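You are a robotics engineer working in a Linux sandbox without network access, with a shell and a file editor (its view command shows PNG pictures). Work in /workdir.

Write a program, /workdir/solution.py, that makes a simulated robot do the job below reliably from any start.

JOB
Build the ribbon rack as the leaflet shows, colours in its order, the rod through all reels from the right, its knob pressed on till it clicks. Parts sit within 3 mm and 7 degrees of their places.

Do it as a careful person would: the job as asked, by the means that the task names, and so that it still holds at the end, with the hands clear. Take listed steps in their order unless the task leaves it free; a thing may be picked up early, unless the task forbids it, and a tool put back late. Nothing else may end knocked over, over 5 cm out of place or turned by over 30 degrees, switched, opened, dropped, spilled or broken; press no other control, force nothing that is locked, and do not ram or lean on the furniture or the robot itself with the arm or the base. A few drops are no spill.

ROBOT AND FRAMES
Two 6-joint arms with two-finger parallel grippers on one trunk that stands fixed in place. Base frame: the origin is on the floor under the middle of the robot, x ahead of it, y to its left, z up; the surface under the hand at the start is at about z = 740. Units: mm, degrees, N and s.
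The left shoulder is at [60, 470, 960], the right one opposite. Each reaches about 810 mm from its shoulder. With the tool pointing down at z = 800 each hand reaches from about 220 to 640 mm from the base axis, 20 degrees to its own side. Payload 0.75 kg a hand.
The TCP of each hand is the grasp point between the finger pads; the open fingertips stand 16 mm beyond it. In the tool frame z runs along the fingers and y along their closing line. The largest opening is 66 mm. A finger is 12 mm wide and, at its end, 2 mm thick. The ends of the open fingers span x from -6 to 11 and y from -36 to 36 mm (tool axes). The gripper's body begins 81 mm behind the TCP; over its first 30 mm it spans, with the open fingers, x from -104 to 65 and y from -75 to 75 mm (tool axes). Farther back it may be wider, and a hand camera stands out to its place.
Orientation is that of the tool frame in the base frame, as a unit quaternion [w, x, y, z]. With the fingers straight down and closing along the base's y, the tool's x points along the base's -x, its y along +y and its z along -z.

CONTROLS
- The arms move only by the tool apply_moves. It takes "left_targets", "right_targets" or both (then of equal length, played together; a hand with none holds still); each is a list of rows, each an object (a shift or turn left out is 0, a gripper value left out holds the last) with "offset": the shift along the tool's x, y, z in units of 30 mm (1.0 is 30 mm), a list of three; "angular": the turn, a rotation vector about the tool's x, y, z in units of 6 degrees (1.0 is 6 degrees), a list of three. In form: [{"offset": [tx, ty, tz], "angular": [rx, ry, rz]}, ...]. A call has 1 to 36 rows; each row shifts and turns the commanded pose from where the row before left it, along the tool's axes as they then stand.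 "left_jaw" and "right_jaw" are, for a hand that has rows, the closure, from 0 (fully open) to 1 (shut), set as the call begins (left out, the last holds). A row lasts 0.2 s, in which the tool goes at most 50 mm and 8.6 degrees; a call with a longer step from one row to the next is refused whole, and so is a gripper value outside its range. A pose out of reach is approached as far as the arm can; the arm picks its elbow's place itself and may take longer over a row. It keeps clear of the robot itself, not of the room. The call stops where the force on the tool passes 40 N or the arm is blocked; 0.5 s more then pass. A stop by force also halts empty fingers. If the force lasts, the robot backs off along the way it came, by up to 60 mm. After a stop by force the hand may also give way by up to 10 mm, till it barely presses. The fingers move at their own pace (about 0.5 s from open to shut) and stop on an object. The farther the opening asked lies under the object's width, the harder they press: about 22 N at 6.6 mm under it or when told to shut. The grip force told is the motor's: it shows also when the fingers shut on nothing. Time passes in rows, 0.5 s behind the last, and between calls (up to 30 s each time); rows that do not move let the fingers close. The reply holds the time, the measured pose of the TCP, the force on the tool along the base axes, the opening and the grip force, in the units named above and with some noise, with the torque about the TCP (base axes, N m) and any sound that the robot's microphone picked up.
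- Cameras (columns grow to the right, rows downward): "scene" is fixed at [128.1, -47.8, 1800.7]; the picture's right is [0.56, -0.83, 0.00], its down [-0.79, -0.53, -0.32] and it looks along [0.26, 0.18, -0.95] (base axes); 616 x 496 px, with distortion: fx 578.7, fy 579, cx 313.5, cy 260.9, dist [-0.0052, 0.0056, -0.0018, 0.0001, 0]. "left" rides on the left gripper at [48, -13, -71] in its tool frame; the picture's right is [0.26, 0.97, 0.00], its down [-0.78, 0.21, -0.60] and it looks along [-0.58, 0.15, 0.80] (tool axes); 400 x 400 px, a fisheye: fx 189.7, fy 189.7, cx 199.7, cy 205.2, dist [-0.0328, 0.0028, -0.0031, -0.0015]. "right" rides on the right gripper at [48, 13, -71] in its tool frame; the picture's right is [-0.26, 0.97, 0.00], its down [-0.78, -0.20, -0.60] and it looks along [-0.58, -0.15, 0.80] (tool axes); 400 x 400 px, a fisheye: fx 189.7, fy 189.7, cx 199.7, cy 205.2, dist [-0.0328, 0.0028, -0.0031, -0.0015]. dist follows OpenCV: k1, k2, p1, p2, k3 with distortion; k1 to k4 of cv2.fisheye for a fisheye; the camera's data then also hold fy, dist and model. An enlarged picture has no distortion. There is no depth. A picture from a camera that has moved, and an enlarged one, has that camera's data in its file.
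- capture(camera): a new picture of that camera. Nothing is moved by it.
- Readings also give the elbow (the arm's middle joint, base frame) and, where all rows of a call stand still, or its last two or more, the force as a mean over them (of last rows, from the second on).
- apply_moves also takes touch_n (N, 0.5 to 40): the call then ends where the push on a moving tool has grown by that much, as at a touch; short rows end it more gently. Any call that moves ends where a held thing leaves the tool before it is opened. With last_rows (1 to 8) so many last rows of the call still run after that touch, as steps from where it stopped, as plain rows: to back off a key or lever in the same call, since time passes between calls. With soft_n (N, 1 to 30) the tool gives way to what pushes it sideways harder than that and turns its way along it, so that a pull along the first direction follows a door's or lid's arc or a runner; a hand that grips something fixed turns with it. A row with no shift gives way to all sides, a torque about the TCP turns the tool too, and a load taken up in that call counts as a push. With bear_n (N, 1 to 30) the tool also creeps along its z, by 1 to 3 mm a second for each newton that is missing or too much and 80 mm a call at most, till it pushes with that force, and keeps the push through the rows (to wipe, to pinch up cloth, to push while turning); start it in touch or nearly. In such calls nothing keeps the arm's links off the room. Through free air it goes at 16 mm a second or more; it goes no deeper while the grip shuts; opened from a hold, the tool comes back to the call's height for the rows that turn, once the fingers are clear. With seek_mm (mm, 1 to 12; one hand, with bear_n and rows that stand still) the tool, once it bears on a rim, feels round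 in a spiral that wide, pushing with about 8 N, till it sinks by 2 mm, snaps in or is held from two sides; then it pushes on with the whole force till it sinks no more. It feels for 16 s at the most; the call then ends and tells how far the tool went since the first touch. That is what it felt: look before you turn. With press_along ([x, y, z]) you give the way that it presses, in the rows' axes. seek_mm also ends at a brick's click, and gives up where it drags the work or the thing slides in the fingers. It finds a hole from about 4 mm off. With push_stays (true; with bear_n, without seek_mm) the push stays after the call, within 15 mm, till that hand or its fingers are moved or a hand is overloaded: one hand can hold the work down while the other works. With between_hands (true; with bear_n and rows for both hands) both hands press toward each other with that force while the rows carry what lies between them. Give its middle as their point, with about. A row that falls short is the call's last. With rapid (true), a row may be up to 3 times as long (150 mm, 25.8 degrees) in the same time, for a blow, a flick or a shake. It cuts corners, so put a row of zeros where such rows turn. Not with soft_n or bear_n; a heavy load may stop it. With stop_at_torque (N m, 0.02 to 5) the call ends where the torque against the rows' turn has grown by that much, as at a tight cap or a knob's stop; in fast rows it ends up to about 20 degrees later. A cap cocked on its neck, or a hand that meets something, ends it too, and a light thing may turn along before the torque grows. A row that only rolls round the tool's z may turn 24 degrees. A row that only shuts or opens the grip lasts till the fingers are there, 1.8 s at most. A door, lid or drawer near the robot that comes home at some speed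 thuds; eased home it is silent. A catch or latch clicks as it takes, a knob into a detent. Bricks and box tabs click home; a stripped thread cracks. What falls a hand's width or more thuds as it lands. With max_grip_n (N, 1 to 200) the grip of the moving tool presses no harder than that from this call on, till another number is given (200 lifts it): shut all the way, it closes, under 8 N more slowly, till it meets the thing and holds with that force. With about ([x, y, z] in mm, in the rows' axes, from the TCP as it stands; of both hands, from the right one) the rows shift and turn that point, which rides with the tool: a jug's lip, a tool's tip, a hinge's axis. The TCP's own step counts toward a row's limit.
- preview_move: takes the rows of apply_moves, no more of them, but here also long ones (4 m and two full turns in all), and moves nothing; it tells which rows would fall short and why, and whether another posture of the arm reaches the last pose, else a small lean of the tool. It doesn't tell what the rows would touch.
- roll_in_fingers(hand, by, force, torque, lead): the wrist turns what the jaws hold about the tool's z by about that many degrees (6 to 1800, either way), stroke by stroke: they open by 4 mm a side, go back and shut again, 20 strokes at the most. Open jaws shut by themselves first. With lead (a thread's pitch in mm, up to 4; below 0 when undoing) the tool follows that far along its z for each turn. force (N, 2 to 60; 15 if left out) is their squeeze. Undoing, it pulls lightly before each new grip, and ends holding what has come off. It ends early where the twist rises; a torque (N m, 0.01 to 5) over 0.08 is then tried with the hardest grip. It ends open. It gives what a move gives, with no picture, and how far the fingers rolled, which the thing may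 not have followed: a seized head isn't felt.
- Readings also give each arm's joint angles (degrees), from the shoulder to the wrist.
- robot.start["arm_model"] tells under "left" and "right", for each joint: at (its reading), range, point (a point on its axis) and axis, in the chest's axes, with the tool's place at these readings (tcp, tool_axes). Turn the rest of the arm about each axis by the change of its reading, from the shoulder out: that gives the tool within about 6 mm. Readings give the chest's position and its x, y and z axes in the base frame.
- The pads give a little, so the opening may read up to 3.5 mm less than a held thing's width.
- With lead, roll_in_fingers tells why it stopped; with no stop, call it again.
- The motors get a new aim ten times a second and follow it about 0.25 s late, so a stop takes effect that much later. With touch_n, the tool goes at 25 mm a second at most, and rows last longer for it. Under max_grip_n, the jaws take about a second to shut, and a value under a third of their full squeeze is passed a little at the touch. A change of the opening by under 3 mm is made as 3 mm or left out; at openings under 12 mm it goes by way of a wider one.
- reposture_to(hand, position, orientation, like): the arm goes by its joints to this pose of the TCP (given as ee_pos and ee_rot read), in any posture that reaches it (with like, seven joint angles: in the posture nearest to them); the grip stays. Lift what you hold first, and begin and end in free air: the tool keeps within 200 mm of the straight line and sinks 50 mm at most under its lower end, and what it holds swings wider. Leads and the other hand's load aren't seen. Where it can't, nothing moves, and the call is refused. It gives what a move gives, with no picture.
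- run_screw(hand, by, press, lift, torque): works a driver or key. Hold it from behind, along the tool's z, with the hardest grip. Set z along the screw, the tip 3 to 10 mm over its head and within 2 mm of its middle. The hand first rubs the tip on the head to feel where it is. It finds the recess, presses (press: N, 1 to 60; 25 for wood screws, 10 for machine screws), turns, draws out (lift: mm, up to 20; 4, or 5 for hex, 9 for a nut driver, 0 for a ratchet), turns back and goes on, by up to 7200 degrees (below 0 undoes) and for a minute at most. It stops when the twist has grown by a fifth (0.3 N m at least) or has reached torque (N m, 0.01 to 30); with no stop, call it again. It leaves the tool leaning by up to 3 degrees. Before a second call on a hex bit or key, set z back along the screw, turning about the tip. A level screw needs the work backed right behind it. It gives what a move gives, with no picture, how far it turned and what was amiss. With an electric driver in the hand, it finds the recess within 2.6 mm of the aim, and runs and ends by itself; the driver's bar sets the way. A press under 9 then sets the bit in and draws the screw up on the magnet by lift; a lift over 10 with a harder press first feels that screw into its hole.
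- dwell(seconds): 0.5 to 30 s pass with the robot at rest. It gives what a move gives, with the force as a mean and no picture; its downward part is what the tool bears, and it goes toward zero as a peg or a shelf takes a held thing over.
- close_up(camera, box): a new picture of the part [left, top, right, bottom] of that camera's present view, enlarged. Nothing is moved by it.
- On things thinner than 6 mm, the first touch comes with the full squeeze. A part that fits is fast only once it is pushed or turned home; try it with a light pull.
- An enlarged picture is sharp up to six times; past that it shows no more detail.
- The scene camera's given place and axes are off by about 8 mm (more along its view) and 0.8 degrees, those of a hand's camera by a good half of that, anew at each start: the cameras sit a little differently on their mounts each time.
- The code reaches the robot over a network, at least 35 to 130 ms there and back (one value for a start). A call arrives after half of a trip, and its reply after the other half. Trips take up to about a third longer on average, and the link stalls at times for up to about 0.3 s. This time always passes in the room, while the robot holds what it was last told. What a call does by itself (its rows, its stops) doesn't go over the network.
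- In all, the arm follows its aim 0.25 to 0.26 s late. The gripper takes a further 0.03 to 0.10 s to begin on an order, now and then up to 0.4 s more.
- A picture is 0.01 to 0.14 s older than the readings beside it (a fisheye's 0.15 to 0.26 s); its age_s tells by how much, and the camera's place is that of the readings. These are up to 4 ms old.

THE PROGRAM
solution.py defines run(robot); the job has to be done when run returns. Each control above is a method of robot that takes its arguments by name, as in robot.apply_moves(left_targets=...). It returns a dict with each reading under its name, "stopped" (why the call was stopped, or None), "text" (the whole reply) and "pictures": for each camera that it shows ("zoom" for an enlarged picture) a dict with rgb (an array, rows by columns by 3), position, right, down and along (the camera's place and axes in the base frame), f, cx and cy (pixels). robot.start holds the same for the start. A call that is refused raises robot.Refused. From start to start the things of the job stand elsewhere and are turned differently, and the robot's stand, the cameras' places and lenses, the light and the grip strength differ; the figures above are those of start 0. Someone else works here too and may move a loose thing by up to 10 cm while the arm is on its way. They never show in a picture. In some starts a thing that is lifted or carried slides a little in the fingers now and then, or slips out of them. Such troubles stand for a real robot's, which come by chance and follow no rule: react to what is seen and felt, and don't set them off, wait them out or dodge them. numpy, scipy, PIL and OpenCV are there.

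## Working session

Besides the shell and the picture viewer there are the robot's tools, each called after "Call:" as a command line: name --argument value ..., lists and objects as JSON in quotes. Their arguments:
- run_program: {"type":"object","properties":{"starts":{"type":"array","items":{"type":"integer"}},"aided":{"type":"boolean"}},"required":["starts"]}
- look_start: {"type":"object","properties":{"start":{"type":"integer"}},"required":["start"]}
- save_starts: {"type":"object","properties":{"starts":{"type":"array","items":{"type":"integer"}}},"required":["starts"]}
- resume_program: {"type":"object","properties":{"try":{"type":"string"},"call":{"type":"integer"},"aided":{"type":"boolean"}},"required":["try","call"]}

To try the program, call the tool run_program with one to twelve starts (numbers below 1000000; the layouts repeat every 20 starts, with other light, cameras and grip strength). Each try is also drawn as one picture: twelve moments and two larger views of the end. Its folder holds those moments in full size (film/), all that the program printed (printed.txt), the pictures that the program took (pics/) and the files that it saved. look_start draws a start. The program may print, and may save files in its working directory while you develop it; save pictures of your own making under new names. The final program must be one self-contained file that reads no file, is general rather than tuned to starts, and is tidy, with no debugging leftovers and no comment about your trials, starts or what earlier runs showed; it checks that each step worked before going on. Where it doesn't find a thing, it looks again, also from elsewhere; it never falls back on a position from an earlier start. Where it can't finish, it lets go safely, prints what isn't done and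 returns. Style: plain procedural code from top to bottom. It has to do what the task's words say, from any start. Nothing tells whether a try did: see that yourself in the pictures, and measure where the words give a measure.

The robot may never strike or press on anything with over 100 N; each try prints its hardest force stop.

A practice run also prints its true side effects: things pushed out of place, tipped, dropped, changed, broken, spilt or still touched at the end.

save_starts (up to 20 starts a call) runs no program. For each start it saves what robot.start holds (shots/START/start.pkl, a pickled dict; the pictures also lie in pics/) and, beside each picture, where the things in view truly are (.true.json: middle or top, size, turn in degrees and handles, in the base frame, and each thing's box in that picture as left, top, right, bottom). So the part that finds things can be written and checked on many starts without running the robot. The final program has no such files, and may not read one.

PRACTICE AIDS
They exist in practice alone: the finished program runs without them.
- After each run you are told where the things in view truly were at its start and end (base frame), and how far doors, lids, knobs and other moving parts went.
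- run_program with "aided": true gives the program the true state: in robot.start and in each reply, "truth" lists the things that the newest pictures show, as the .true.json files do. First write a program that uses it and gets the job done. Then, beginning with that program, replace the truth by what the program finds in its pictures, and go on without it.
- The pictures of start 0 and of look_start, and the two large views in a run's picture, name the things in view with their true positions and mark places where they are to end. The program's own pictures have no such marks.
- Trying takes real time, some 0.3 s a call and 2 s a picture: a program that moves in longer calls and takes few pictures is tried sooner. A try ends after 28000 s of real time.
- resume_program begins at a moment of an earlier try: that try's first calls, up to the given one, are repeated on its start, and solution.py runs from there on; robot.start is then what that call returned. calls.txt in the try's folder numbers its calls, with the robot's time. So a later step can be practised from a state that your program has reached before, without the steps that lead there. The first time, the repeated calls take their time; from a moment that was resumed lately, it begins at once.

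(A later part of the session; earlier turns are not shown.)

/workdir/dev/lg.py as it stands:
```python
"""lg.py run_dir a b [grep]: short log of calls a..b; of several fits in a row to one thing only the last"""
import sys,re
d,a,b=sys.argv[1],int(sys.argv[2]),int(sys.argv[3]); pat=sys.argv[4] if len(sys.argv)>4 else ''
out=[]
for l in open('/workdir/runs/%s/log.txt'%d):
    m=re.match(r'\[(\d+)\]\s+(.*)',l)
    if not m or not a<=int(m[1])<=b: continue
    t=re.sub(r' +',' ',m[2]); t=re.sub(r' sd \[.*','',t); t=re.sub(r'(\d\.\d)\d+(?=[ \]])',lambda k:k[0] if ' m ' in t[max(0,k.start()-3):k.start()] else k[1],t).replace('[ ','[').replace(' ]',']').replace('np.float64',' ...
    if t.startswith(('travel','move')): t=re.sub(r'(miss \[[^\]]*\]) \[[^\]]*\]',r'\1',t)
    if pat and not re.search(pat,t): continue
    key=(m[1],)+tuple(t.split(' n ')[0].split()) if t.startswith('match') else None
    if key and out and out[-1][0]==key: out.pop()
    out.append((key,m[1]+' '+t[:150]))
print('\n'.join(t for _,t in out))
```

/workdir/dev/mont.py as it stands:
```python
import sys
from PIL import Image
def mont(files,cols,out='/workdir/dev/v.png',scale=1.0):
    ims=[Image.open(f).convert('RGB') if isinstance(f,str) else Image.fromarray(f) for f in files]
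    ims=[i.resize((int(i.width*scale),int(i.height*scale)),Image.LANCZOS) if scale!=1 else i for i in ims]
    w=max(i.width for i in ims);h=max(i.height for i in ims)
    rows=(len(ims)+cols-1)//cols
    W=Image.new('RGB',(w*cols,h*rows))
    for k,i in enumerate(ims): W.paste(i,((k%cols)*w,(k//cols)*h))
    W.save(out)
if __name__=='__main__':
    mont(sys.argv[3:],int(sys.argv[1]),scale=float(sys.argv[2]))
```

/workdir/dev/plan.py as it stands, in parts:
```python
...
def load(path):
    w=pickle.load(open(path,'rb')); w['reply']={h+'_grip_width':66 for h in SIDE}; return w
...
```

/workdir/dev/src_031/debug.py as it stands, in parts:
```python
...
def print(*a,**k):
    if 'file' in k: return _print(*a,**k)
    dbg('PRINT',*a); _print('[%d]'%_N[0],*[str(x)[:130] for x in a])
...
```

```bash
cd /workdir/dev; cat src/belief.py src/parts.py
```

```text
# ---------------------------------------------------------------- what is known, and how well
# One Kalman filter holds the poses of the things, of the cameras on their mounts, and the errors of
# the joints' readings. Each entry has six numbers and hangs on a parent (None: the room).

def spread_of(mm, degrees):
    return np.diag(np.concatenate([np.ones(3) * mm, np.ones(3) * np.radians(degrees)]) ** 2)


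def seen_from(T):
    """Turns six numbers of a small move in an outer frame into those in the frame T."""
    R, p = T[:3, :3], T[:3, 3]
    return np.block([[R.T, R.T @ np.cross(p, np.eye(3))], [np.zeros((3, 3)), R.T]])


def upright_spread(T, across, up, tip, spin, about=(0, 0, 0)):
    """Spread of a pose T, given across and along the room's vertical (mm and degrees)."""
    A = seen_from(pose(R=T[:3, :3]) @ pose(-np.asarray(about)))
    return A @ spread_of([across, across, up], [tip, tip, spin]) @ A.T


def believe(w, name, value, spread, parent=None):
    if name not in w["rows"]:
        w["rows"][name] = np.arange(6) + len(w["cov"])
        w["cov"] = np.pad(w["cov"], (0, 6))
    rows = w["rows"][name]
    w["cov"][rows, :] = w["cov"][:, rows] = 0
    w["value"][name], w["parent"][name] = value, parent
    loosen(w, name, spread)


def loosen(w, name, spread):
    w["cov"][np.ix_(w["rows"][name], w["rows"][name])] += spread


def nudged(value, change):
    return value + change if value.ndim == 1 else value @ small(change)


def where(w, name):
    """The pose in the room of a thing, a camera or a hand's tool."""
    if name is None:
        return np.eye(4)
    if name in SIDE:
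        return chain(name, w["joints"][name] + w["value"][name + " joints"])[0] @ w["value"][name]
    return where(w, w["parent"][name]) @ w["value"][name]


def between(w, a, b):
    return inv(where(w, a)) @ where(w, b)


def lineage(w, name):
    if name is None:
        return []
    return [name, name + " joints"] if name in SIDE else [name] + lineage(w, w["parent"][name])


def sensitivity(w, a, b):
    """How the pose of b, seen from a, changes with the filter's numbers."""
    back = between(w, b, a)
    J = np.zeros((6, len(w["cov"])))
    for name in set(lineage(w, a)) ^ set(lineage(w, b)):
        value = w["value"][name]
        for row, step in zip(w["rows"][name], np.eye(6) * 1e-4):
            w["value"][name] = nudged(value, step)
            J[:, row] = six(back @ between(w, a, b)) / 1e-4
        w["value"][name] = value
    return J


def derive(w, name, J):
    """Makes an entry's error the combination J of the filter's errors."""
    rows = w["rows"][name]
    w["cov"][rows, :] = J @ w["cov"]
    w["cov"][:, rows] = w["cov"] @ J.T


def absorb(w, J, spread, fit):
    """Takes a fitted pose into the filter. Each pose's doubt keeps its place and axes as the pose changes."""
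    gain = w["cov"] @ J.T @ np.linalg.inv(spread)
    change = gain @ fit["change"]
    w["cov"] -= gain @ (spread - np.linalg.inv(np.linalg.inv(spread) + fit["info"])) @ gain.T
    w["cov"] = (w["cov"] + w["cov"].T) / 2
    for name, rows in w["rows"].items():
        w["value"][name] = nudged(w["value"][name], change[rows])
        if w["value"][name].ndim == 2:
            derive(w, name, seen_from(small(change[rows])) @ np.eye(len(change))[rows])


def forget(w, name):
    """Leaves a thing, and all that stands on it, out of the known things."""
    w["things"] = [other for other in w["things"] if name not in (other, w["parent"][other])]


def hang(w, name, parent, value, spread):
    believe(w, name, value, spread, parent)
    w["things"] = [other for other in w["things"] if other != name] + [name]


def leave_at(w, name, T, mm, degrees):
    """Notes that a hand has left a thing on the table at the pose T. It shares the hand's errors in the table's plane."""
    A = seen_from(pose(R=T[:3, :3]))
    derive(w, name, A @ np.diag([1, 1, 0, 0, 0, 1]) @ A.T @ sensitivity(w, None, name))
    w["value"][name], w["parent"][name] = T, None
    loosen(w, name, upright_spread(T, mm, 0.3, 0.1, degrees))


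ARM_SLACK = spread_of(1.0, 0.3)
FIT_ERROR = spread_of(0.15, 0.1)


def take_reading(w, hand, T):
    """Notes a tool's pose as read. The arm's remaining error is forgotten as the arm moves on."""
    moved = six(inv(w["read"].get(hand, T)) @ T)
    w["read"][hand], w["joints"][hand] = T, joints_for(hand, T)[0]
    kept = np.exp(-np.linalg.norm(moved[:3]) / 200 - np.linalg.norm(moved[3:]) / 0.8)
    rows = w["rows"][hand]
    w["cov"][rows, :] *= kept
    w["cov"][:, rows] *= kept
    w["value"][hand] = small(kept * six(w["value"][hand]))
    loosen(w, hand, (1 - kept ** 2) * ARM_SLACK)


def take_reply(w, reply):
    w["reply"] = reply
    w["clicked"] |= any(sound in reply["text"].partition("heard:")[2] for sound in ("snap", "click"))
    for hand in SIDE:
        take_reading(w, hand, pose(reply[hand + "_ee_pos"], from_quat(reply[hand + "_ee_rot"])))


def new_world(robot):
    start = robot.start
    w = {"robot": robot, "rows": {}, "value": {}, "parent": {}, "cov": np.zeros((0, 0)), "things": [],
         "read": {}, "joints": {}, "aim": {}, "mount": {}, "lens": start["pictures"], "calibrated": [], "colour": {},
         "lost": [], "vain searches": 0, "clicked": False}
    believe(w, "scene camera", camera_pose(start["pictures"]["scene"]), spread_of([4, 4, 8], 0.5))
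    for hand in SIDE:
        believe(w, hand, np.eye(4), ARM_SLACK)
        believe(w, hand + " joints", np.zeros(6), np.diag(np.radians([0.9, 0.9, 0.9, 3.5, 2.5, 5]) ** 2))
    take_reply(w, start)
    for hand in SIDE:
        w["mount"][hand] = inv(w["read"][hand]) @ camera_pose(start["pictures"][hand])
        believe(w, hand + " camera", w["mount"][hand], spread_of([3.5, 3.5, 5], 0.4), hand)
    return w


# ---------------------------------------------------------------- looking

def opening(w, hand):
    return w["reply"][hand + "_grip_width"]


def corners_of(w, name):
    return apply(where(w, name), shape_of(name)["corners"])


def snap(w, camera, points, margin=0.06):
    """An enlarged picture that covers the points, as far as the camera sees them."""
    lens = w["lens"][camera]
    seen = apply(inv(where(w, camera + " camera")), points)
    slopes = np.clip(seen[:, :2] / np.maximum(seen[:, 2:], 10), -1.1, 1.1)
    height, width = lens["rgb"].shape[:2]
    half = (slopes.max(axis=0) - slopes.min(axis=0)) / 2 + margin
    half = max(half[0] / width, half[1] / height, 0.09 / lens["f"]) * np.array([width, height])
    middle = (slopes.max(axis=0) + slopes.min(axis=0)) / 2
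    window = np.clip(middle + half * np.array([[-1, -1], [1, -1], [1, 1], [-1, 1]]), -1.15, 1.15)
    a, b, c, d = project(lens, np.column_stack([window, np.ones(4)]))
    left, top = np.clip([max(a[0], d[0]), max(a[1], b[1])], 0, [width - 30, height - 30])
    right, bottom = np.clip([min(b[0], c[0]), min(c[1], d[1])], [left + 24, top + 24], [width, height])
    reply = w["robot"].close_up(camera=camera, box=[int(left), int(top), int(right), int(bottom)])
    picture = reply["pictures"]["zoom"]
    if camera in SIDE:
        w["mount"][camera] = w["mount"][camera] @ small(0.1 * six(inv(w["read"][camera] @ w["mount"][camera]) @ camera_pose(picture)))
        take_reading(w, camera, camera_pose(picture) @ inv(w["mount"][camera]))
    return prepare(picture)


def screens(w, camera, but):
    """All that may stand between a camera and a thing."""
    back = inv(where(w, camera + " camera"))
    found = [(shape_of(name), back @ where(w, name), 0.4) for name in w["things"] if name != but]
    return found + [(finger_shape(opening(w, hand)), back @ where(w, hand), 0.8) for hand in SIDE if hand != but]


def match(w, camera, view, name, shape=None, aside=np.inf):
    """Fits a thing, or a hand's fingers, to a picture just taken."""
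    J = sensitivity(w, camera + " camera", name)
    spread = J @ w["cov"] @ J.T + FIT_ERROR
    shape = shape or (finger_shape(opening(w, name)) if name in SIDE else shape_of(name))
    fit = fit_shape(view, shape, between(w, camera + " camera", name), spread, screens(w, camera, name), aside)
    return fit and dict(fit, J=J, spread=spread)


def observe(w, camera, view, name, least=0.35, shape=None, aside=np.inf):
    """Updates the filter from what a picture just taken shows of a thing. Tells whether it was there."""
    fit = match(w, camera, view, name, shape, aside)
    if fit is None or fit["match"] - 0.002 * fit["odd"] < least:
        return False
    absorb(w, fit["J"], fit["spread"], fit)
    return True


# The rack's frame: origin under the middle of the base, x to the right, y to the back, z up.
# Every part has the same axes as it has in the finished rack.

TABLE = 740.0
WORKTOP = np.array([(x, y, TABLE) for x in range(190, 720, 5) for y in range(-480, 580, 5)])
WORKTOP_CELLS = (106, 212)
BASE_TOP = 18.0
SLOT_FLOOR = 8.0
END_X = (-80.0, 80.0)
DIVIDER_X = (-46.5, -15.5, 15.5, 46.5)
BAY_X = (-62.0, -31.0, 0.0, 31.0, 62.0)
ROD_Y = 10.0
HOLE_Z = 44.5
REEL_Z = 48.8
NOTCH_Y = -32.0
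NOTCH_Z = 64.0
ROD_LENGTH = 184.0
REELS = ["reel %d" % k for k in range(5)]
PINCH = np.array([3.2, 0.0, 11.0])
ROD_Z = SLOT_FLOOR + HOLE_Z
SEAT = {"end 0": shift(END_X[0], 0, SLOT_FLOOR), "end 1": shift(END_X[1], 0, SLOT_FLOOR),
        **{"divider %d" % k: shift(x, ROD_Y, SLOT_FLOOR) for k, x in enumerate(DIVIDER_X)},
        **{name: shift(x, ROD_Y, REEL_Z) for name, x in zip(REELS, BAY_X)},
        "rod": shift(84.5, ROD_Y, ROD_Z), "knob": shift(-95, ROD_Y, ROD_Z),
        "bar": shift(0, NOTCH_Y, SLOT_FLOOR + NOTCH_Z + 6)}


def base_shape():
    shape = new_shape()
    slots = sorted([(x, 4.87, -46.8, 46.8) for x in END_X] + [(x, 2.3, -20.9, 40.9) for x in DIVIDER_X])
    add_solid(shape, box_corners((-99.6, 99.6), (-57.6, 57.6), (0, SLOT_FLOOR)))
    add_line(shape, level_frame((-100, 100), (-58, 58), BASE_TOP - 1), True)
    add_line(shape, level_frame((-99.6, 99.6), (-57.6, 57.6), 0), True)
    walls = [-100] + [x + k * half for x, half, _, _ in slots for k in (-1, 1)] + [100]
    for xs in zip(walls[::2], walls[1::2]):
        add_solid(shape, box_corners(xs, (-58, 58), (0, BASE_TOP - 1)))
    for x, half, front, back in slots:
        add_line(shape, level_frame((x - half, x + half), (front, back), BASE_TOP - 1), True)
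        for ys in ((-58, front), (back, 58)):
            add_solid(shape, box_corners((x - half - 1, x + half + 1), ys, (0, BASE_TOP - 1)))
            for side in (x - half - 0.6, x + half + 0.6):
                add_line(shape, [[side, ys[0] + 1, BASE_TOP], [side, ys[1] - 1, BASE_TOP]], sort=GROOVE)
    for x in BAY_X:
        for y in (ROD_Y - 18, ROD_Y + 18):
            add_box(shape, (x - 12.2, x + 12.2), (y - 3, y + 3), (BASE_TOP - 1, 23.5))
    return shape


def plate_shape(half, profile, pieces, hole_y):
    shape = new_shape()
    for x in (-half, half):
        add_line(shape, [(x, y, z) for y, z in profile], True, 2.0)
        add_ring(shape, x, hole_y, HOLE_Z, 4.85, 12)
    for piece in pieces:
        add_solid(shape, [(x, y, z) for x in (-half, half) for y, z in piece])
    for y, z in profile:
        if z == 0 or len(pieces) > 1:
            add_line(shape, [(-half, y, z), (half, y, z)], step=1.3)
    return shape


def end_shape():
    back = [(46, 0), (46, 62), (41, 72), (32, 76), (-23.5, 76), (-25.5, 74)]
    notch = [(-25.5, NOTCH_Z), (-38.5, NOTCH_Z)]
    horn = [(-38.5, 74), (-40.5, 76), (-46, 76), (-46, 0)]
    pieces = [back + [(-25.5, 0)], notch + [(-46, 0), (46, 0)], horn + [(-38.5, 0)]]
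    return plate_shape(4.5, back + notch + horn, pieces, ROD_Y)


def divider_shape():
    profile = [(-30, 0), (30, 0)] + [(30 * np.cos(a), 49.4 + 23.7 * np.sin(a)) for a in np.linspace(0, np.pi, 17)]
    return plate_shape(2.0, profile, [profile], 0.0)


def reel_shape():
    shape = new_shape()
    add_round(shape, -10.3, 10.3, 27.5)
    for k in (-1, 1):
        add_round(shape, 11.15 * k - 0.85, 11.15 * k + 0.85, 29)
        for x, radius, n in ((12, 29, 64), (10.3, 29, 64), (10.2, 27.6, 48), (12, 20.9, 40), (12, 11, 24), (12, 6.35, 12)):
            add_ring(shape, k * x, 0, 0, radius, n)
    return shape


def rod_shape():
    """The origin is where the shaft meets the head; the tip points along -x."""
    shape = new_shape()
    add_round(shape, 6 - ROD_LENGTH, 0, 4)
    add_round(shape, -ROD_LENGTH, 6 - ROD_LENGTH, 1.6, 4)
    add_round(shape, 0.3, 17.6, 12)
    for x, radius, n in ((-ROD_LENGTH, 1.6, 8), (0.3, 11.7, 32), (17.6, 11.7, 32)):
        add_ring(shape, x, 0, 0, radius, n)
    return shape


def knob_shape():
    """The hole opens along +x."""
    shape = new_shape()
    add_round(shape, -8.8, 9.5, 12)
    add_round(shape, -10, -8.8, 10.8, 12)
    for x, radius in ((-10, 10.8), (-8.8, 12), (9.5, 12)):
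        add_ring(shape, x, 0, 0, radius, 40)
    add_ring(shape, 9.5, 0, 0, 4.5, 16)
    return shape


def bar_shape():
    shape = new_shape()
    add_box(shape, (-94.8, 94.8), (-5.8, 5.8), (-5.8, 5.8), foot=True, step=2.0)
    return shape


def stand_shape():
    shape = new_shape()
    add_box(shape, (-120, 120), (-40, 40), (0, 6), foot=True)
    for xs in ((-120, -105), (-95, -62.8), (-57.2, -22.8), (-17.2, 17.2), (22.8, 57.2), (62.8, 95), (105, 120)):
        add_box(shape, xs, (-40, 40), (6, 18.5))
    return shape


def cradle_shape():
    shape = new_shape()
    add_box(shape, (-135, 135), (-30, 30), (0, 5.5), foot=True)
    for ys in ((-23, -15), (15, 23)):
        add_box(shape, (-130, 130), ys, (5.5, 12.8))
    return shape


def rest_shape():
    shape = new_shape()
    add_box(shape, (-60, 60), (-55, 55), (0, 4), foot=True)
    for xs in ((-55, -45), (45, 55)):
        add_box(shape, xs, (-55, 55), (4, 15.7))
    return shape


def on_leaflet(across, up):
    return np.array([across, 0.53 * up, 0.848 * up])


def leaflet_shape():
    shape = new_shape()
    sheet = [on_leaflet(across, up) for across, up in ((-212.5, 0), (212.5, 0), (212.5, 298), (-212.5, 298))]
    add_line(shape, sheet, True, 6.0)
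    add_solid(shape, np.vstack([sheet, sheet + 2 * EY]))
    return shape


def finger_shape(width):
    """Both fingers in the tool's frame, at an opening."""
    shape = new_shape()
    for k in (-1, 1):
        near, far, outer, near_root, far_root, outer_root = np.array([
            [8.45, 0.2, 16.1], [-1.95, 0.2, 16.1], [8.45, 1.1, 16.1],
            [18.75, 6.1, -40], [-21.6, 5.5, -40], [18.75, 28.2, -40]]) * [1, k, 1] + [0, k * width / 2, 0]
        for edge in ((near, far), (near, near_root), (far, far_root), (outer, outer_root)):
            add_line(shape, edge, step=2.0)
        add_solid(shape, [near, far, outer, near_root, far_root, outer_root,
                          far + outer - near, far_root + outer_root - near_root])
        add_solid(shape, box_corners((-30, 26), k * (width / 2 + np.array([6.5, 33])), (-80, -41)))
    return shape


SHAPES = {"base": base_shape(), "end": end_shape(), "divider": divider_shape(), "reel": reel_shape(),
          "rod": rod_shape(), "knob": knob_shape(), "bar": bar_shape(), "stand": stand_shape(),
          "cradle": cradle_shape(), "rest": rest_shape(), "leaflet": leaflet_shape()}


def kind_of(name):
    return name.split()[0]


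def shape_of(name):
    return SHAPES[kind_of(name)]
```

```bash
cd /workdir/dev; python3 - <<'E'
import json,glob
f=sorted(glob.glob('/workdir/shots/18/pics/*scene.true.json')+glob.glob('/workdir/shots/18/*.true.json'))
print(f)
d=json.load(open(f[0]))
for t in (d if isinstance(d,list) else d.get('things',d)):
    print(t)
E
ls /workdir/runs/031_start138 | grep -E 'ov_06[0-3]'; python3 lg.py 031_start138 600 630
```

```text
['/workdir/shots/18/pics/000_scene.true.json']
{'name': 'ribbon rack base', 'centre': [569.0, -10.0, 752.0], 'size': [200.0, 116.0, 24.0], 'yaw': -62.0, 'tilt': 0, 'foot_top_z': [740.0, 764.0], 'box': [313, 232, 422, 314]}
{'name': 'rack end', 'centre': [564.0, 425.0, 784.0], 'size': [9.0, 92.0, 76.0], 'yaw': -77.0, 'tilt': 0, 'foot_top_z': [746.0, 822.0], 'box': [202, 109, 236, 159]}
{'name': 'rack divider', 'centre': [573.0, 386.0, 783.0], 'size': [4.0, 60.0, 73.0], 'yaw': -77.0, 'tilt': 0, 'foot_top_z': [746.0, 819.0], 'box': [226, 127, 245, 160]}
{'name': 'rack divider', 'centre': [582.0, 347.0, 783.0], 'size': [4.0, 60.0, 73.0], 'yaw': -77.0, 'tilt': 0, 'foot_top_z': [746.0, 819.0], 'box': [241, 135, 260, 169]}
{'name': 'rack divider', 'centre': [591.0, 308.0, 783.0], 'size': [4.0, 60.0, 73.0], 'yaw': -77.0, 'tilt': 0, 'foot_top_z': [746.0, 819.0], 'box': [257, 145, 276, 178]}
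{'name': 'rack divider', 'centre': [600.0, 269.0, 783.0], 'size': [4.0, 60.0, 73.0], 'yaw': -77.0, 'tilt': 0, 'foot_top_z': [746.0, 819.0], 'box': [273, 153, 291, 186]}
{'name': 'rack end', 'centre': [609.0, 230.0, 784.0], 'size': [9.0, 92.0, 76.0], 'yaw': -77.0, 'tilt': 0, 'foot_top_z': [746.0, 822.0], 'box': [283, 153, 312, 203]}
{'name': 'red satin reel', 'centre': [371.0, 144.0, 778.0], 'size': [58.0, 58.0, 24.0], 'yaw': 93.0, 'tilt': 90, 'foot_top_z': [749.0, 807.0], 'box': [229, 269, 258, 299]}
{'name': 'yellow satin reel', 'centre': [363.0, 305.0, 778.0], 'size': [58.0, 58.0, 24.0], 'yaw': 93.0, 'tilt': 90, 'foot_top_z': [749.0, 807.0], 'box': [171, 218, 202, 247]}
{'name': 'green satin reel', 'centre': [373.0, 90.0, 778.0], 'size': [58.0, 58.0, 24.0], 'yaw': 93.0, 'tilt': 90, 'foot_top_z': [749.0, 807.0], 'box': [248, 287, 278, 317]}
{'name': 'blue satin reel', 'centre': [366.0, 251.0, 778.0], 'size': [58.0, 58.0, 24.0], 'yaw': 92.0, 'tilt': 90, 'foot_top_z': [749.0, 807.0], 'box': [191, 235, 220, 264]}
{'name': 'purple satin reel', 'centre': [368.0, 198.0, 778.0], 'size': [58.0, 58.0, 24.0], 'yaw': 93.0, 'tilt': 90, 'foot_top_z': [749.0, 807.0], 'box': [209, 252, 239, 282]}
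{'name': 'reel rod', 'centre': [385.0, -221.0, 760.0], 'size': [24.0, 24.0, 202.0], 'yaw': -15.0, 'tilt': 90, 'foot_top_z': [748.0, 772.0], 'box': [356, 368, 420, 467]}
{'name': 'guide bar', 'centre': [324.0, -219.0, 762.0], 'size': [190.0, 12.0, 12.0], 'yaw': -104.0, 'tilt': 0, 'foot_top_z': [756.0, 768.0], 'box': [360, 435, 393, 488]}
{'name': 'rod knob', 'centre': [399.0, 22.0, 750.0], 'size': [24.0, 24.0, 20.0], 'yaw': 2.0, 'tilt': 0, 'foot_top_z': [740.0, 760.0], 'box': [291, 313, 303, 327]}
{'name': 'rod rest', 'centre': [353.0, -227.0, 751.0], 'size': [120.0, 110.0, 22.0], 'yaw': -104.0, 'tilt': 0, 'foot_top_z': [740.0, 762.0], 'box': [359, 385, 416, 473]}
ov_0600_s.jpg
ov_0601_s.jpg
ov_0603_l.jpg
ov_0605_l.jpg
ov_0609_r.jpg
ov_0610_r.jpg
ov_0612_r.jpg
ov_0615_r.jpg
ov_0620_s.jpg
ov_0621_s.jpg
ov_0622_s.jpg
ov_0625_l.jpg
ov_0627_l.jpg
ov_0637_s.jpg
ov_0638_s.jpg
ov_0639_s.jpg
600 match scene divider 2 n 125 m 0.71 odd 1.9 chg [4.2 -2.1 -7.5 1.7 -3.0 0.5]
601 match scene divider 2 n 120 m 0.71 odd 0.2 chg [0.4 -0.5 -1. 0.0 0.0 -0.0]
602 travel left at [507.1 80.2 903.2] miss [1.3 0.4 -0.9] room 26 w 65.9 6.5s
603 match left base n 541 m 0.67 odd 1.0 chg [0.1 -0.6 -0.7 -0.0 0.1 0.0]
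603 match left divider 2 n 142 m 0.66 odd 13.3 chg [-3.7 3.5 8.3 -1.1 -0.4 0.3]
604 travel left at [482.6 50.5 909.4] miss [-0.6 -1.4 3.1] room 54 w 65.9 6.1s
605 match left base n 391 m 0.68 odd 1.8 chg [-0.4 -0.1 -0.3 -0.2 0.3 -0.1]
605 match left divider 2 n 128 m 0.61 odd 5.7 chg [-0.2 -1.2 -2.3 -0.4 -0.6 0.3]
605 FOUND divider 2 [493.4 4.9 754.7] yaw 87.6 up [-0.4 0.0 0.9]
606 TRUE divider 2 (([-8.4, -11.2, -3.9]), [503.0, 31.0, 792.0], -92.0, 24)
606 STEP setting in the divider 2
606 SHIFT divider 2 right to [300. -40. 740.] up [0. 0. 1.] tool z [-0.6 0.3 -0.6] 0.8s
607 travel left at [217.1 529.1 1055.9] miss [-1.9 0.8 4.0] room 76 w 65.9 9.3s
608 travel right at [348.7 -224.3 881.7] miss [1.4 0.7 -1.5] room 129 w 65.9 6.2s
609 match right right n 114 m 0.80 odd 1.5 chg [0.7 -0.9 -1.1 0.1 0. -0.4]
610 match right rest n 259 m 0.53 odd 8.8 chg [-0.3 14.2 -0.5 1.3 -1.3 0.8]
611 travel right at [304. -293.7 860.8] miss [0.2 0.9 -0.2] room 28 w 65.9 6.1s
612 match right rest n 300 m 0.56 odd 23.3 chg [-9.5 -1.6 -0.9 -1.4 0.6 0.5]
614 travel right at [349. -168.1 860.2] miss [1.6 2.6 0.3] room 23 w 65.9 12.4s
615 match right rest n 257 m 0.46 odd 36.0 chg [-0.8 6.3 8.0 -0.9 -0.2 0.8]
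615 PRINT Trouble while setting in the divider 2: the rest is not where it was
615 REGROUP True
618 move right at [348.5 -168.8 912.4] miss [0.1 0.8 -2.7] F [-0.3, -0.3, -1.9] w 65.9
618 FIND rest
619 travel right at [213. -530.2 1057.1] miss [2.0 0.2 2.8] room 76 w 65.9 6.9s
620 match scene stand n 780 m 0.72 odd 0.2 chg [-0.0 0.0 0.0 0.0 -0. 0.0]
620 match scene base n 585 m 0.59 odd 0.2 chg [-0.0 0.0 0.0 0. -0.0 0.]
620 likely 46 22472 [(0.44, [335.0, -235.0, 740.0], -106), (0.43, [340.0, -235.0, 740.0], -106), (0.4, [340.0, -230.0, 740.0], -114)] 3.2s
621 match scene rest n 561 m 0.72 odd 0.5 chg [-2.7 3.9 0.0 -0.0 -0.0 0.9]
622 match scene rest n 561 m 0.70 odd 0.8 chg [0.0 -0.1 0.0 -0.0 -0.0 0.]
622 FOUND rest [339.5 -233.5 740.] yaw -104.7 up [0. -0. 1.]
622 STEP setting in the divider 2
623 GRASP left divider 2 ease 2.1 z [0.2 -0.4 -0.8] y [0.0 0.9 -0.4]
624 travel left at [496.4 53.1 863.3] miss [-0.3 0.1 -0.4] room 79 w 19.7 7.6s
625 match left divider 2 n 128 m 0.73 odd 6.3 chg [0.7 -1.3 -0.2 0.3 0.2 -0.6]
626 move left at [498.2 35.4 821.4] miss [-1.5 -0.4 0.0] F [-3.5, 2.9, 0.8] w 19.8
627 match left divider 2 n 136 m 0.42 odd 6.7 chg [-1.5 0.0 0.5 -0.0 -0.1 0.0]
```

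```bash
cd /workdir/dev; cat src/find.py
```

```text
# ---------------------------------------------------------------- finding things
# A colour is its brightness and its two colour differences, each against the table's, and how far
# its brightness may stray.

COLOURS = {"pink": (0.08, 0.35, 0.06, 0.35), "wood": (-0.05, 0.21, 0.3, 0.6), "gold": (-0.2, 0.22, 0.42, 0.4),
           "brown": (-0.55, 0.31, 0.25, 0.3), "black": (-0.85, 0.02, 0, 0.35), "white": (0.3, 0.015, 0.04, 0.17),
           "grey": (0, 0, 0, 0.3), "red": (-0.4, 1.1, 0.3, 0.4), "yellow": (-0.05, 0.19, 0.77, 0.4),
           "green": (-0.34, -0.54, 0.11, 0.4), "blue": (-0.34, -0.33, -0.5, 0.4), "purple": (-0.23, 0.39, -0.31, 0.4)}
RIBBONS = ["red", "yellow", "green", "blue", "purple"]
COLOURS_OF = {"leaflet": ["white"], "base": ["pink"], "knob": ["black"], "bar": ["brown"], "rod": ["gold"], "reel": RIBBONS}
BACKGROUND = np.array([(x, y, TABLE) for x in range(550, 900, 10) for y in range(-300, 400, 10)])
STABLE = {"end": [shift(), turn(EY, 90), turn(EY, -90), turn(EX, 90), turn(EX, -90), turn(EX, 180)],
          "divider": [shift(), turn(EY, 90), turn(EX, 90)], "reel": [shift(), turn(EY, 90)],
          "knob": [turn(EY, 90), turn(EY, -90), shift()], "rod": [turn(EY, -2.6)]}
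HALF_TURNS = {"end": (EX, EY, EZ), "divider": (EX,), "knob": (EY,), "rod": (EZ,)}


def stable_lies(kind, step):
    """The ways in which a thing can lie on a level surface, with its middle at the origin."""
    yaws = np.arange(-130, -50, step) if kind == "leaflet" else np.arange(0, 360, step)
    return [turn(EZ, yaw) @ lie @ pose(-BODIES[kind]["centre"]) for lie in STABLE.get(kind, [shift()]) for yaw in yaws]


def tumbled_lies(kind):
    """The ways in which a fallen part can lean on other things."""
    most, step = (20, 8) if kind in ("rod", "bar") else (81, 18)
    return [turn(EZ, yaw) @ turn(EY, pitch) @ turn(EX, roll) @ pose(-BODIES[kind]["centre"])
            for pitch in np.arange(-most if kind in ("end", "knob", "rod") else 0, most + 1, step)
            for yaw in np.arange(0, 360, step / np.cos(np.radians(pitch)))
            for roll in (np.arange(0, 360, step) if kind in ("end", "divider") else [0])]


def against_table(view, back):
    """A picture's colours, taken against the table's."""
    pixels = project(view, apply(back, WORKTOP[::7]))
    inside = in_picture(view, pixels)
    seen = sample(view["layers"], pixels[None])[0, inside if inside.any() else ~inside]
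    return view["layers"] - np.median(seen[seen[:, 0] >= np.percentile(seen[:, 0], 40)], axis=0)


def likeness(layers, colours):
    """How much each pixel looks like one of the colours, from 0 to 1."""
    misfits = []
    for light, a, b, stray in (COLOURS[colour] for colour in colours):
        hue = 0.06 + 0.25 * np.hypot(a, b)
        misfits.append(np.sum(((layers - [light, a, b]) / [stray, hue, hue]) ** 2, axis=-1))
    return cv2.GaussianBlur((1 / (1 + np.min(misfits, axis=0) ** 2)).astype(np.float32), (0, 0), 1)


def relief(w, but=None):
    """How high the known things stand over each spot of the worktop."""
    top = np.zeros(len(WORKTOP))
    for name in set(w["things"]) - {held(w, hand) for hand in SIDE} - {but}:
        back = inv(where(w, name))
        for planes, _, _ in shape_of(name)["solids"]:
            rate = planes[:, :3] @ back[:3, 2]
            rate[np.abs(rate) < 1e-6] = 1e-6
            levels = -(apply(back, WORKTOP) @ planes[:, :3].T + planes[:, 3]) / rate
            high, low = levels[:, rate > 0].min(axis=1), levels[:, rate < 0].max(axis=1)
            top = np.where(high > low, np.maximum(top, high), top)
    return top.reshape(WORKTOP_CELLS)


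def map_at(chart, points):
    """The values that a map of the worktop has under some points."""
    cells = np.rint((points[..., :2] - WORKTOP[0, :2]) / 5).astype(int)
    return chart[np.clip(cells[..., 0], 0, chart.shape[0] - 1), np.clip(cells[..., 1], 0, chart.shape[1] - 1)]


def uncovered(view, back, bodies):
    """Which pixels show none of the bodies."""
    clear = np.ones(view["light"].shape, np.float32)
    for body, T in bodies:
        seen = apply(back @ T, body["skin"])
        seen = seen[seen[:, 2] > 0.3 * np.linalg.norm(seen, axis=1)]
        if len(seen) > 2:
            cv2.fillConvexPoly(clear, cv2.convexHull(project(view, seen).astype(np.int32)), 0)
    return clear


def unknown_edges(w, camera, view):
    """The edges in a picture that no known thing accounts for."""
    back, known = inv(where(w, camera + " camera")), np.zeros((8,) + view["light"].shape, np.uint8)
    for name in w["things"]:
        T = back @ where(w, name)
        points, tangents, _ = visible_edges(view, shape_of(name), T, screens(w, camera, name))
        pixels, normals, _ = linearise(view, T, points, tangents)
        for k in (-1, 0, 1):
            known[(direction_bins(normals) + k) % 8, *np.rint(pixels[:, ::-1].T).astype(int)] = 1
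    return edge_maps(view, 5, [1 - cv2.dilate(layer, np.ones((5, 5), np.uint8)) for layer in known])


def cut_like(old, view):
    """An older picture of a fixed camera, cut like a new one."""
    scale = view["f"] / old["f"]
    M = np.array([[scale, 0, view["cx"] - scale * old["cx"]], [0, scale, view["cy"] - scale * old["cy"]]])
    return prepare(dict(view, rgb=cv2.warpAffine(old["rgb"], M, view["light"].shape[::-1], borderMode=cv2.BORDER_REPLICATE)))


def clues_to(w, camera, view, name, colours):
    """Maps of a wide picture: where it has a thing's colours, and edges, that are new or not accounted for."""
    back = inv(where(w, camera + " camera"))
    layers, compared = against_table(view, back), camera == "scene" and "overview" in w
    hands = [load_of(w, hand, where(w, hand))[:len(FINGERS) if hand == camera else None] for hand in SIDE]
    clear = uncovered(view, back, standing(w, ("base", "leaflet")[:1 + compared]) + hands[0] + hands[1])
    shade, edges = likeness(layers, colours), unknown_edges(w, camera, view)
    if compared:
        old, elsewhere = cut_like(w["overview"], view), uncovered(view, back, [(body_of(name), w["surveyed"][name])])
        change = np.linalg.norm(layers - against_table(old, back), axis=2)
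        shade *= 1 - elsewhere * np.clip(1 - change / 0.15, 0, 0.85)
        edges = np.maximum(edges - elsewhere * edge_maps(old, 5), 0)
    elif "table" in w:
        spots = WORKTOP[w["table"].ravel() > 0]
        over = np.vstack([spots, spots[spots[:, 0] > spots[:, 0].min() + 120] + 80 * EZ])
        shade *= 1 - 0.8 * uncovered(view, back, [({"skin": over}, shift())])
    return {"view": view, "back": back, "filling": shade * (0.35 + 0.65 * clear), "around": shade * clear, "edges": edges}


def probes(view, shape, T, count=48):
    """Points on the edges that a shape at T shows (with their directions in the picture), just inside
    its outline, and just outside."""
    eye = inv(T)[:3, 3]
    points, tangents, _ = outline(shape, eye)
    some = np.random.default_rng(0).permutation(len(points))[:8 * count]
    some = some[~hidden(points[some], eye, shape["solids"])]
    points, tangents = points[some], tangents[some]
    aside = np.cross(points - eye, tangents)
    aside *= np.resize([1, -1, 1.7, -1.7, 2.6, -2.6], len(aside))[:, None] / (np.linalg.norm(aside, axis=1, keepdims=True) + 1e-9)
    inner, outer = points + 3.5 * aside, points + 5.5 * aside
    inner = inner[hidden(2 * inner - eye, eye, shape["solids"], 0)]
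    outer = outer[~hidden(2 * outer - eye, eye, shape["solids"], 4)]
    normals = linearise(view, T, points[:count], tangents[:count])[1]
    return points[:count], direction_bins(normals), inner[:count], outer[:count]


def mean_under(view, seen, image, *layer):
    """The mean of an image under each row of points (camera frame)."""
    pixels = project(view, seen)
    inside = in_picture(view, pixels, 0)
    columns, rows = np.rint(np.moveaxis(pixels, 2, 0) * inside).astype(int)
    return (image[(*layer, rows, columns)] * inside).sum(axis=1) / np.maximum(inside.sum(axis=1), 0.7 * seen.shape[1] + 1)


def rating(clues, shape, lie, places):
    """How well a shape, in a lie at each of some neighbouring places, covers its colour and lies on edges."""
    view, back = clues["view"], clues["back"]
    T = back @ pose(places.mean(axis=0)) @ lie
    on, bins, inner, outer = probes(view, shape, T)
    on, inner, outer = (apply(back, places)[:, None] + apply(lie, p) @ back[:3, :3].T for p in (on, inner, outer))
    sizes = np.ptp(shape["corners"], axis=0)
    faces = sizes.prod() / sizes
    shown = np.abs(unit(inv(T)[:3, 3] - shape["corners"].mean(axis=0))) @ faces / np.linalg.norm(faces)
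    colour = mean_under(view, inner, clues["filling"]) - 0.8 * mean_under(view, outer, clues["around"])
    return np.sqrt(shown) * colour * (0.2 + mean_under(view, on, clues["edges"], bins))


def colour_over(clues, spots, rise, image):
    return mean_under(clues["view"], apply(clues["back"], spots + np.outer(rise, EZ))[:, None], image)


def likely_poses(clues, heights, shape, skin, lies, spots):
    """The poses, each a lie set down over a spot, that rate best, with their ratings."""
    rise = -apply(lies[0], skin)[:, 2].min() + map_at(heights, spots)
    spots = spots[colour_over(clues, spots, rise, cv2.dilate(cv2.blur(clues["filling"], (5, 5)), np.ones((9, 9)))) > 0.12]
    found, tiles = [], (spots[:, :2] - spots[:, :2].min(axis=0, initial=1e3)) // 200 @ [1, 10]
    for tile in np.unique(tiles):
        for lie in lies:
            places, feet = spots[tiles == tile], apply(lie, skin)
            places[:, 2] += (map_at(heights, places[:, None] + feet) - feet[:, 2]).max(axis=1)
            scores = rating(clues, shape, lie, places)
            found += [(scores[k], pose(places[k]) @ lie) for k in np.argsort(-scores)[:2]]
    return found


def blotches(clues, heights, size, places):
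    """The spots round some places, and round the three others that have most of the colour sought."""
    pixels = int(0.8 * size * clues["view"]["f"] / abs(inv(clues["back"])[2, 3] - TABLE))
    strength = colour_over(clues, WORKTOP, heights.ravel() + 10, cv2.blur(clues["filling"], (pixels, pixels)))
    for k in range(len(places) + 3):
        far = np.linalg.norm((WORKTOP - (places[k] if k < len(places) else WORKTOP[np.argmax(strength)]))[:, :2], axis=1)
        strength[far < 1.2 * size] = 0
        yield WORKTOP[far < 0.8 * size]


def unsteady(heights, body, T):
    """How far the middle of a body lies beyond all the points that bear it, and how deep it lies in things (mm)."""
    points = apply(T, body["skin"])
    over, under = (points[:, 2] - TABLE - map_at(grow(heights, np.ones((3, 3))), points) for grow in (cv2.dilate, cv2.erode))
    beyond = (points[over < 5] - apply(T, body["centre"]))[:, :2] @ ring(0, 0, 0, 1, 16)[:, 1:].T
    return max(0, beyond.min(axis=0, initial=30).max()) + np.clip(-under.min() - 5, 0, 30)


def wrong_face(view, T):
    """Whether the face that a knob at T (camera frame) shows lacks its hole, or has one where it should be closed."""
    facing = unit(inv(T)[:3, 3])[0]
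    middle, rim = (sample(view["light"], project(view, apply(T, ring(9.5 * np.sign(facing), 0, 0, r, 12)))[None]) for r in (2, 7.5))
    return abs(facing) > 0.3 and rim.max() < np.median(view["light"]) - 0.1 and (np.median(rim - middle) > 0.15) != (facing > 0)


def best_pose(w, camera, view, name, parent, options, shape=None, aside=np.inf, doubt=lambda T: 0):
    """Tries a thing in several poses, each with its spread, and keeps the one that the picture shows best.
    Returns its lead over the worst."""
    merits = []
    for T, spread in options:
        hang(w, name, parent, T, spread)
        fit = match(w, camera, view, name, shape, aside)
        merits.append(fit["match"] - 0.003 * np.linalg.slogdet(spread)[1] - doubt(where(w, camera + " camera") @ fit["pose"])
                      - 0.25 * (name == "knob" and wrong_face(view, fit["pose"])) if fit else -1)
    hang(w, name, parent, *options[int(np.argmax(merits))])
    return np.ptp(merits)


def guesses(clues, heights, name, shape, hints):
    """Lists of poses to try a thing in, each with its spread: one list for each place, the likeliest first.
    Hints are the poses that it has had; a part that has them may also have tumbled."""
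    kind, body = kind_of(name), body_of(name)
    size, loose = np.clip(np.linalg.norm(body["half"]), 33, 150), name in SEAT
    step, ground = 650 / size, BACKGROUND if kind == "leaflet" else WORKTOP
    skin = np.unique(np.vstack([shape["corners"], body["skin"][::5]]).round(1), axis=0) if loose else body["skin"][:8]
    options = [(score + 0.03, T, True) for score, T in likely_poses(clues, heights, shape, skin, stable_lies(kind, step), ground)]
    best = [apply(T, body["centre"]) for _, T, _ in sorted(options, key=lambda option: option[0])[-1:]]
    for spots in blotches(clues, heights, size, best) if hints else ():
        options += [(score * (1 - 0.004 * (apply(T, body["centre"])[2] - TABLE)), T, False)
                    for score, T in likely_poses(clues, heights, shape, skin, tumbled_lies(kind), spots)]
    options += [(0.11 + abs(rating(clues, shape, T, np.zeros((1, 3)))[0]), T, False) for T in hints]
    options = sorted((option for option in options if option[0] > 0.1), key=lambda option: -option[0])
    flip = pose(body["centre"]) @ turn(EZ, 180) @ pose(-body["centre"])
    twins = np.array([apply(S, skin[::len(skin) // 30 + 1]) for S in SYMMETRY.get(kind, [shift()])])
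    while options:
        middles = np.array([apply(clues["back"] @ T, body["centre"]) for _, T, _ in options])
        here, tries = np.linalg.norm(np.cross(middles, unit(middles[0])), axis=1) < max(40, 0.6 * size), []
        for (_, T, stable), near in zip(options, here):
            if near and len(tries) < (20 if loose else 8) and all(
                    np.abs(apply(T, twins) - apply(U, twins[0])).max(axis=(1, 2)).min() > max(9, 0.2 * size) for U, _ in tries):
                level = stable and name != "leaflet" and (over_table([(body, T)]) < 1 or name == "bar")
                tries += [(U, upright_spread(U, 60, *((0.3, 0.1) if level else (6, 1 if stable else 7)), 0.6 * step, body["centre"]))
                          for U in (T, T @ flip)[:1 if loose or name == "leaflet" else 2]]
        yield tries
        options = [option for option, near in zip(options, here) if not near]


def doubled(w, name):
    """Whether a thing has been found where another of its kind is."""
    return any(np.linalg.norm(middle_of(w, other) - middle_of(w, name)) < (5 if kind_of(name) in EDGEWISE else 12)
               for other in w["things"] if other != name and kind_of(other) == kind_of(name))


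def sightings(w, camera, name, shape, colours, hints):
    """Seeks a thing in a wide picture and checks the likeliest places in enlarged ones. Pauses at each that shows it."""
    view = snap(w, camera, np.vstack([WORKTOP, BACKGROUND + 250 * EZ if name == "leaflet" else WORKTOP + 60 * EZ]), 0)
    for other in ("stand", "base", "rest"):
        if other in w["things"]:
            observe(w, camera, view, other, 0.45)
    clues, heights, margin = clues_to(w, camera, view, name, colours), relief(w), 0.02 if camera == "scene" else 0.1

    def rated(T):
        return rating(clues, shape, T, np.zeros((1, 3)))[0]

    def doubt(T):
        return 0.006 * unsteady(heights, body_of(name), T) - 0.3 * rated(T) if name in SEAT else 0

    for _, tries in zip(range(6), guesses(clues, relief(w, "leaflet"), name, shape, hints)):
        zoom = snap(w, camera, np.vstack([apply(T, shape["corners"]) for T, _ in tries]), margin)
        best_pose(w, camera, zoom, name, None, tries, shape, 8, doubt)
        if observe(w, camera, zoom, name, 0.45, shape, 8) and not doubled(w, name) and (hints or rated(where(w, name)) > 0.07):
            if observe(w, camera, snap(w, camera, apply(where(w, name), shape["corners"]), margin), name, 0.45, shape):
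                yield
        forget(w, name)


def cameras(w, name):
    """The scene camera, and then the free hands' cameras as they are taken over the table, first to where a thing was."""
    near = np.array([*middle_of(w, name)[:2], TABLE] if name in w["value"] else [370, 0, TABLE])
    stand_clear(w)
    yield "scene"
    points = [np.array([x, y, TABLE]) for x in (290, 430, 570) for y in (-330, -110, 110, 330)]
    for point in [near] + sorted(points, key=lambda point: np.linalg.norm(point - near)):
        hand = "left" if point[1] > -20 else "right"
        if not held(w, hand) and viewpoints(w, hand, point, 210):
            park(w, other_hand(hand))
            watch(w, hand, point, [1 if name == "leaflet" else 0.2, 0, -1], distances=(210,))
            yield hand


def lookalikes(w, name):
    """A part's pose, and the half turns of it that have much the same outline, each with its spread."""
    centre, spread = body_of(name)["centre"], w["cov"][np.ix_(w["rows"][name], w["rows"][name])]
    turns = [shift()] + [pose(centre) @ turn(axis, 180) @ pose(-centre) for axis in HALF_TURNS.get(kind_of(name), ())]
    return [(where(w, name) @ S, seen_from(S) @ spread @ seen_from(S).T + spread_of([3, 1, 1], 1)) for S in turns]


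def confirm(w, name):
    """Looks at a fallen part, and at what it may have knocked, from several sides. Tells whether it fits
    the first two pictures in which it would not be largely hidden."""
    point, body = middle_of(w, name), [(body_of(name), where(w, name))]
    hand = max(SIDE, key=lambda hand: len(viewpoints(w, hand, point, 170)) * (not held(w, hand)))
    ready(w, hand)
    around = [other for other in w["things"] if other not in (name, "leaflet") and not w["parent"][other]
              and gap([(body_of(other), where(w, other))], body, 60) < 60]
    for other in set(around) & set(SEAT):
        jostle(w, other, 12, 6)
    facing, agreeing = yaw_of(where(w, name)), 0
    for yaw, tilt in ((45, 38), (225, 38), (135, 38), (315, 38), (90, 20), (270, 20)):
        watch(w, hand, point, tool_turn(facing + yaw, tilt)[:3, 2])
        view, back = snap(w, hand, corners_of(w, name), 0.25), inv(where(w, name))
        for other in around:
            observe(w, hand, view, other, 0.45)
        best_pose(w, hand, view, name, None, lookalikes(w, name), doubt=lambda T: 0.01 * np.linalg.norm(six(back @ T)[3:]))
        shown, whole = (len(visible_edges(view, shape_of(name), between(w, hand + " camera", name), others)[0])
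                        for others in (screens(w, hand, name), []))
        if shown > 0.5 * whole:
            if not observe(w, hand, view, name, 0.51 if kind_of(name) in EDGEWISE else 0.38) or doubled(w, name):
                return False
            agreeing += 1
            if agreeing == 2:
                return True
    return False


def find(w, name):
    """Looks for a thing, with all that stands on it, until a camera shows it."""
    load = [other for other in w["parent"] if w["parent"][other] == name]
    shape = joined([(shape_of(name), np.zeros(3))] + [(shape_of(other), w["value"][other][:3, 3]) for other in load])
    colours = [c for other in [name] + load for c in w["colour"].get(other) or COLOURS_OF.get(kind_of(other), ["wood"])]
    hints = [where(w, name), w["surveyed"][name], where(w, "base") @ SEAT[name]] if name in SEAT and "surveyed" in w else []
    forget(w, name)
    for camera in cameras(w, name):
        for _ in sightings(w, camera, name, shape, colours, hints):
            if not hints or confirm(w, name):
                w["things"] += load
                return
            stand_clear(w)
    w["vain searches"] += 1
    raise Trouble("no camera shows the " + name)


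def views_of(w, name):
    """Enlarged pictures of a thing and of what stands on it, from one camera after another."""
    for camera in cameras(w, name):
        points = np.vstack([corners_of(w, other) for other in w["things"] if name in (other, w["parent"][other])])
        view = snap(w, camera, points, 0.02 if camera == "scene" else 0.1)
        if observe(w, camera, view, name):
            yield camera, view
    raise Trouble("no camera shows the %s well enough" % name)


def ribbons_on(w, name, patches):
    """The ribbon colour of each of five patches of points on a thing. Four of them have to show."""
    for camera, view in views_of(w, name):
        pixels = project(view, apply(between(w, camera + " camera", name), patches))
        hues = sample(view["layers"], pixels)[..., 1:] * in_picture(view, pixels)[..., None]
        fits = np.array([np.mean(hues @ unit(COLOURS[colour][1:3]) > 0.85 * np.linalg.norm(hues, axis=2) + 0.02, axis=1)
                         for colour in RIBBONS]).T
        order = linear_sum_assignment(-fits)[1]
        if np.sum(fits[np.arange(5), order] > 0.2) >= 4:
            return [RIBBONS[k] for k in order]


def tell_ends(w, spread):
    """Finds which way round each end is in the stand."""
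    unsure = ["end 0", "end 1"]
    for camera, view in views_of(w, "stand"):
        for name in list(unsure):
            lead = best_pose(w, camera, view, name, "stand", [(w["value"][name] @ F, spread) for F in FLIPS])
            if lead > 0.04 and observe(w, camera, view, name, 0.4):
                unsure.remove(name)
        if not unsure:
            return


def map_table(w):
    """Maps how far each spot lies inside what is surely table: what looks like it, and what lies between the things."""
    view, back = w["overview"], inv(where(w, "scene camera"))
    bare = mean_under(view, apply(back, WORKTOP)[:, None], likeness(against_table(view, back), ["grey"])) > 0.3
    fence = ConvexHull(np.vstack([corners_of(w, name)[:, :2] for name in w["things"]])).equations
    table = bare | ((WORKTOP[:, :2] @ fence[:, :2].T + fence[:, 2]).max(axis=1) < 0)
    table = cv2.morphologyEx(table.reshape(WORKTOP_CELLS).astype(np.uint8), cv2.MORPH_CLOSE, np.ones((5, 5), np.uint8))
    w["table"] = 5 * cv2.distanceTransform(np.pad(table, 1), cv2.DIST_L2, 3)[1:-1, 1:-1]


def survey(w):
    """Finds all the things, and reads the order of the colours from the leaflet's view from above."""
    w["things"] = []
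    find(w, "leaflet")
    stripes = [[on_leaflet(66 + 18.4 * k + dx, up) for dx in (-2, 0, 2) for up in range(40, 62, 3)] for k in range(5)]
    order = ribbons_on(w, "leaflet", stripes)
    in_slot, on_rails = spread_of([0.3, 0.7, 0.1], [0.1, 0.4, 0.3]), spread_of([1.5, 0.4, 0.3], [0.01, 0.5, 1])
    for name, x in zip(("end 0", "divider 3", "divider 2", "divider 1", "divider 0", "end 1"), range(-100, 101, 40)):
        believe(w, name, shift(x, 0, 6), in_slot, "stand")
    places = [shift(x, 0, 38) for x in range(-108, 109, 54)]
    for name, T in zip(REELS, places):
        believe(w, name, T, on_rails, "cradle")
    believe(w, "rod", shift(70, 30, 20), spread_of([3, 2, 0.3], [0.01, 0.2, 1.5]), "rest")
    for name in ("base", "stand", "cradle", "rest", "bar", "knob"):
        find(w, name)
    tell_ends(w, in_slot)
    bands = [apply(T, ring(0, 0, 0, 27.5, 48)[6:19]) for T in places]
    for colour, T in zip(ribbons_on(w, "cradle", bands), places):
        hang(w, REELS[order.index(colour)], "cradle", T, on_rails)
    w["colour"] = {name: [colour] for name, colour in zip(REELS, order)}
    observe(w, *next(views_of(w, "rest")), "rod")
    stand_clear(w)
    w["overview"] = snap(w, "scene", np.vstack([WORKTOP, WORKTOP + 60 * EZ]), 0)
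    w["surveyed"] = {name: where(w, name) for name in w["things"]}
    map_table(w)
```

```bash
cd /workdir/dev; R=/workdir/runs/031_start138; ls $R/pics | grep -E '06[01]|^6[01]' | head; python3 mont.py 3 1 $R/ov_0610_r.jpg $R/ov_0612_r.jpg $R/ov_0615_r.jpg
```

```text
600_zoom.json
600_zoom.png
602_zoom.json
602_zoom.png
604_zoom.json
604_zoom.png
606_zoom.json
606_zoom.png
608_zoom.json
608_zoom.png
```

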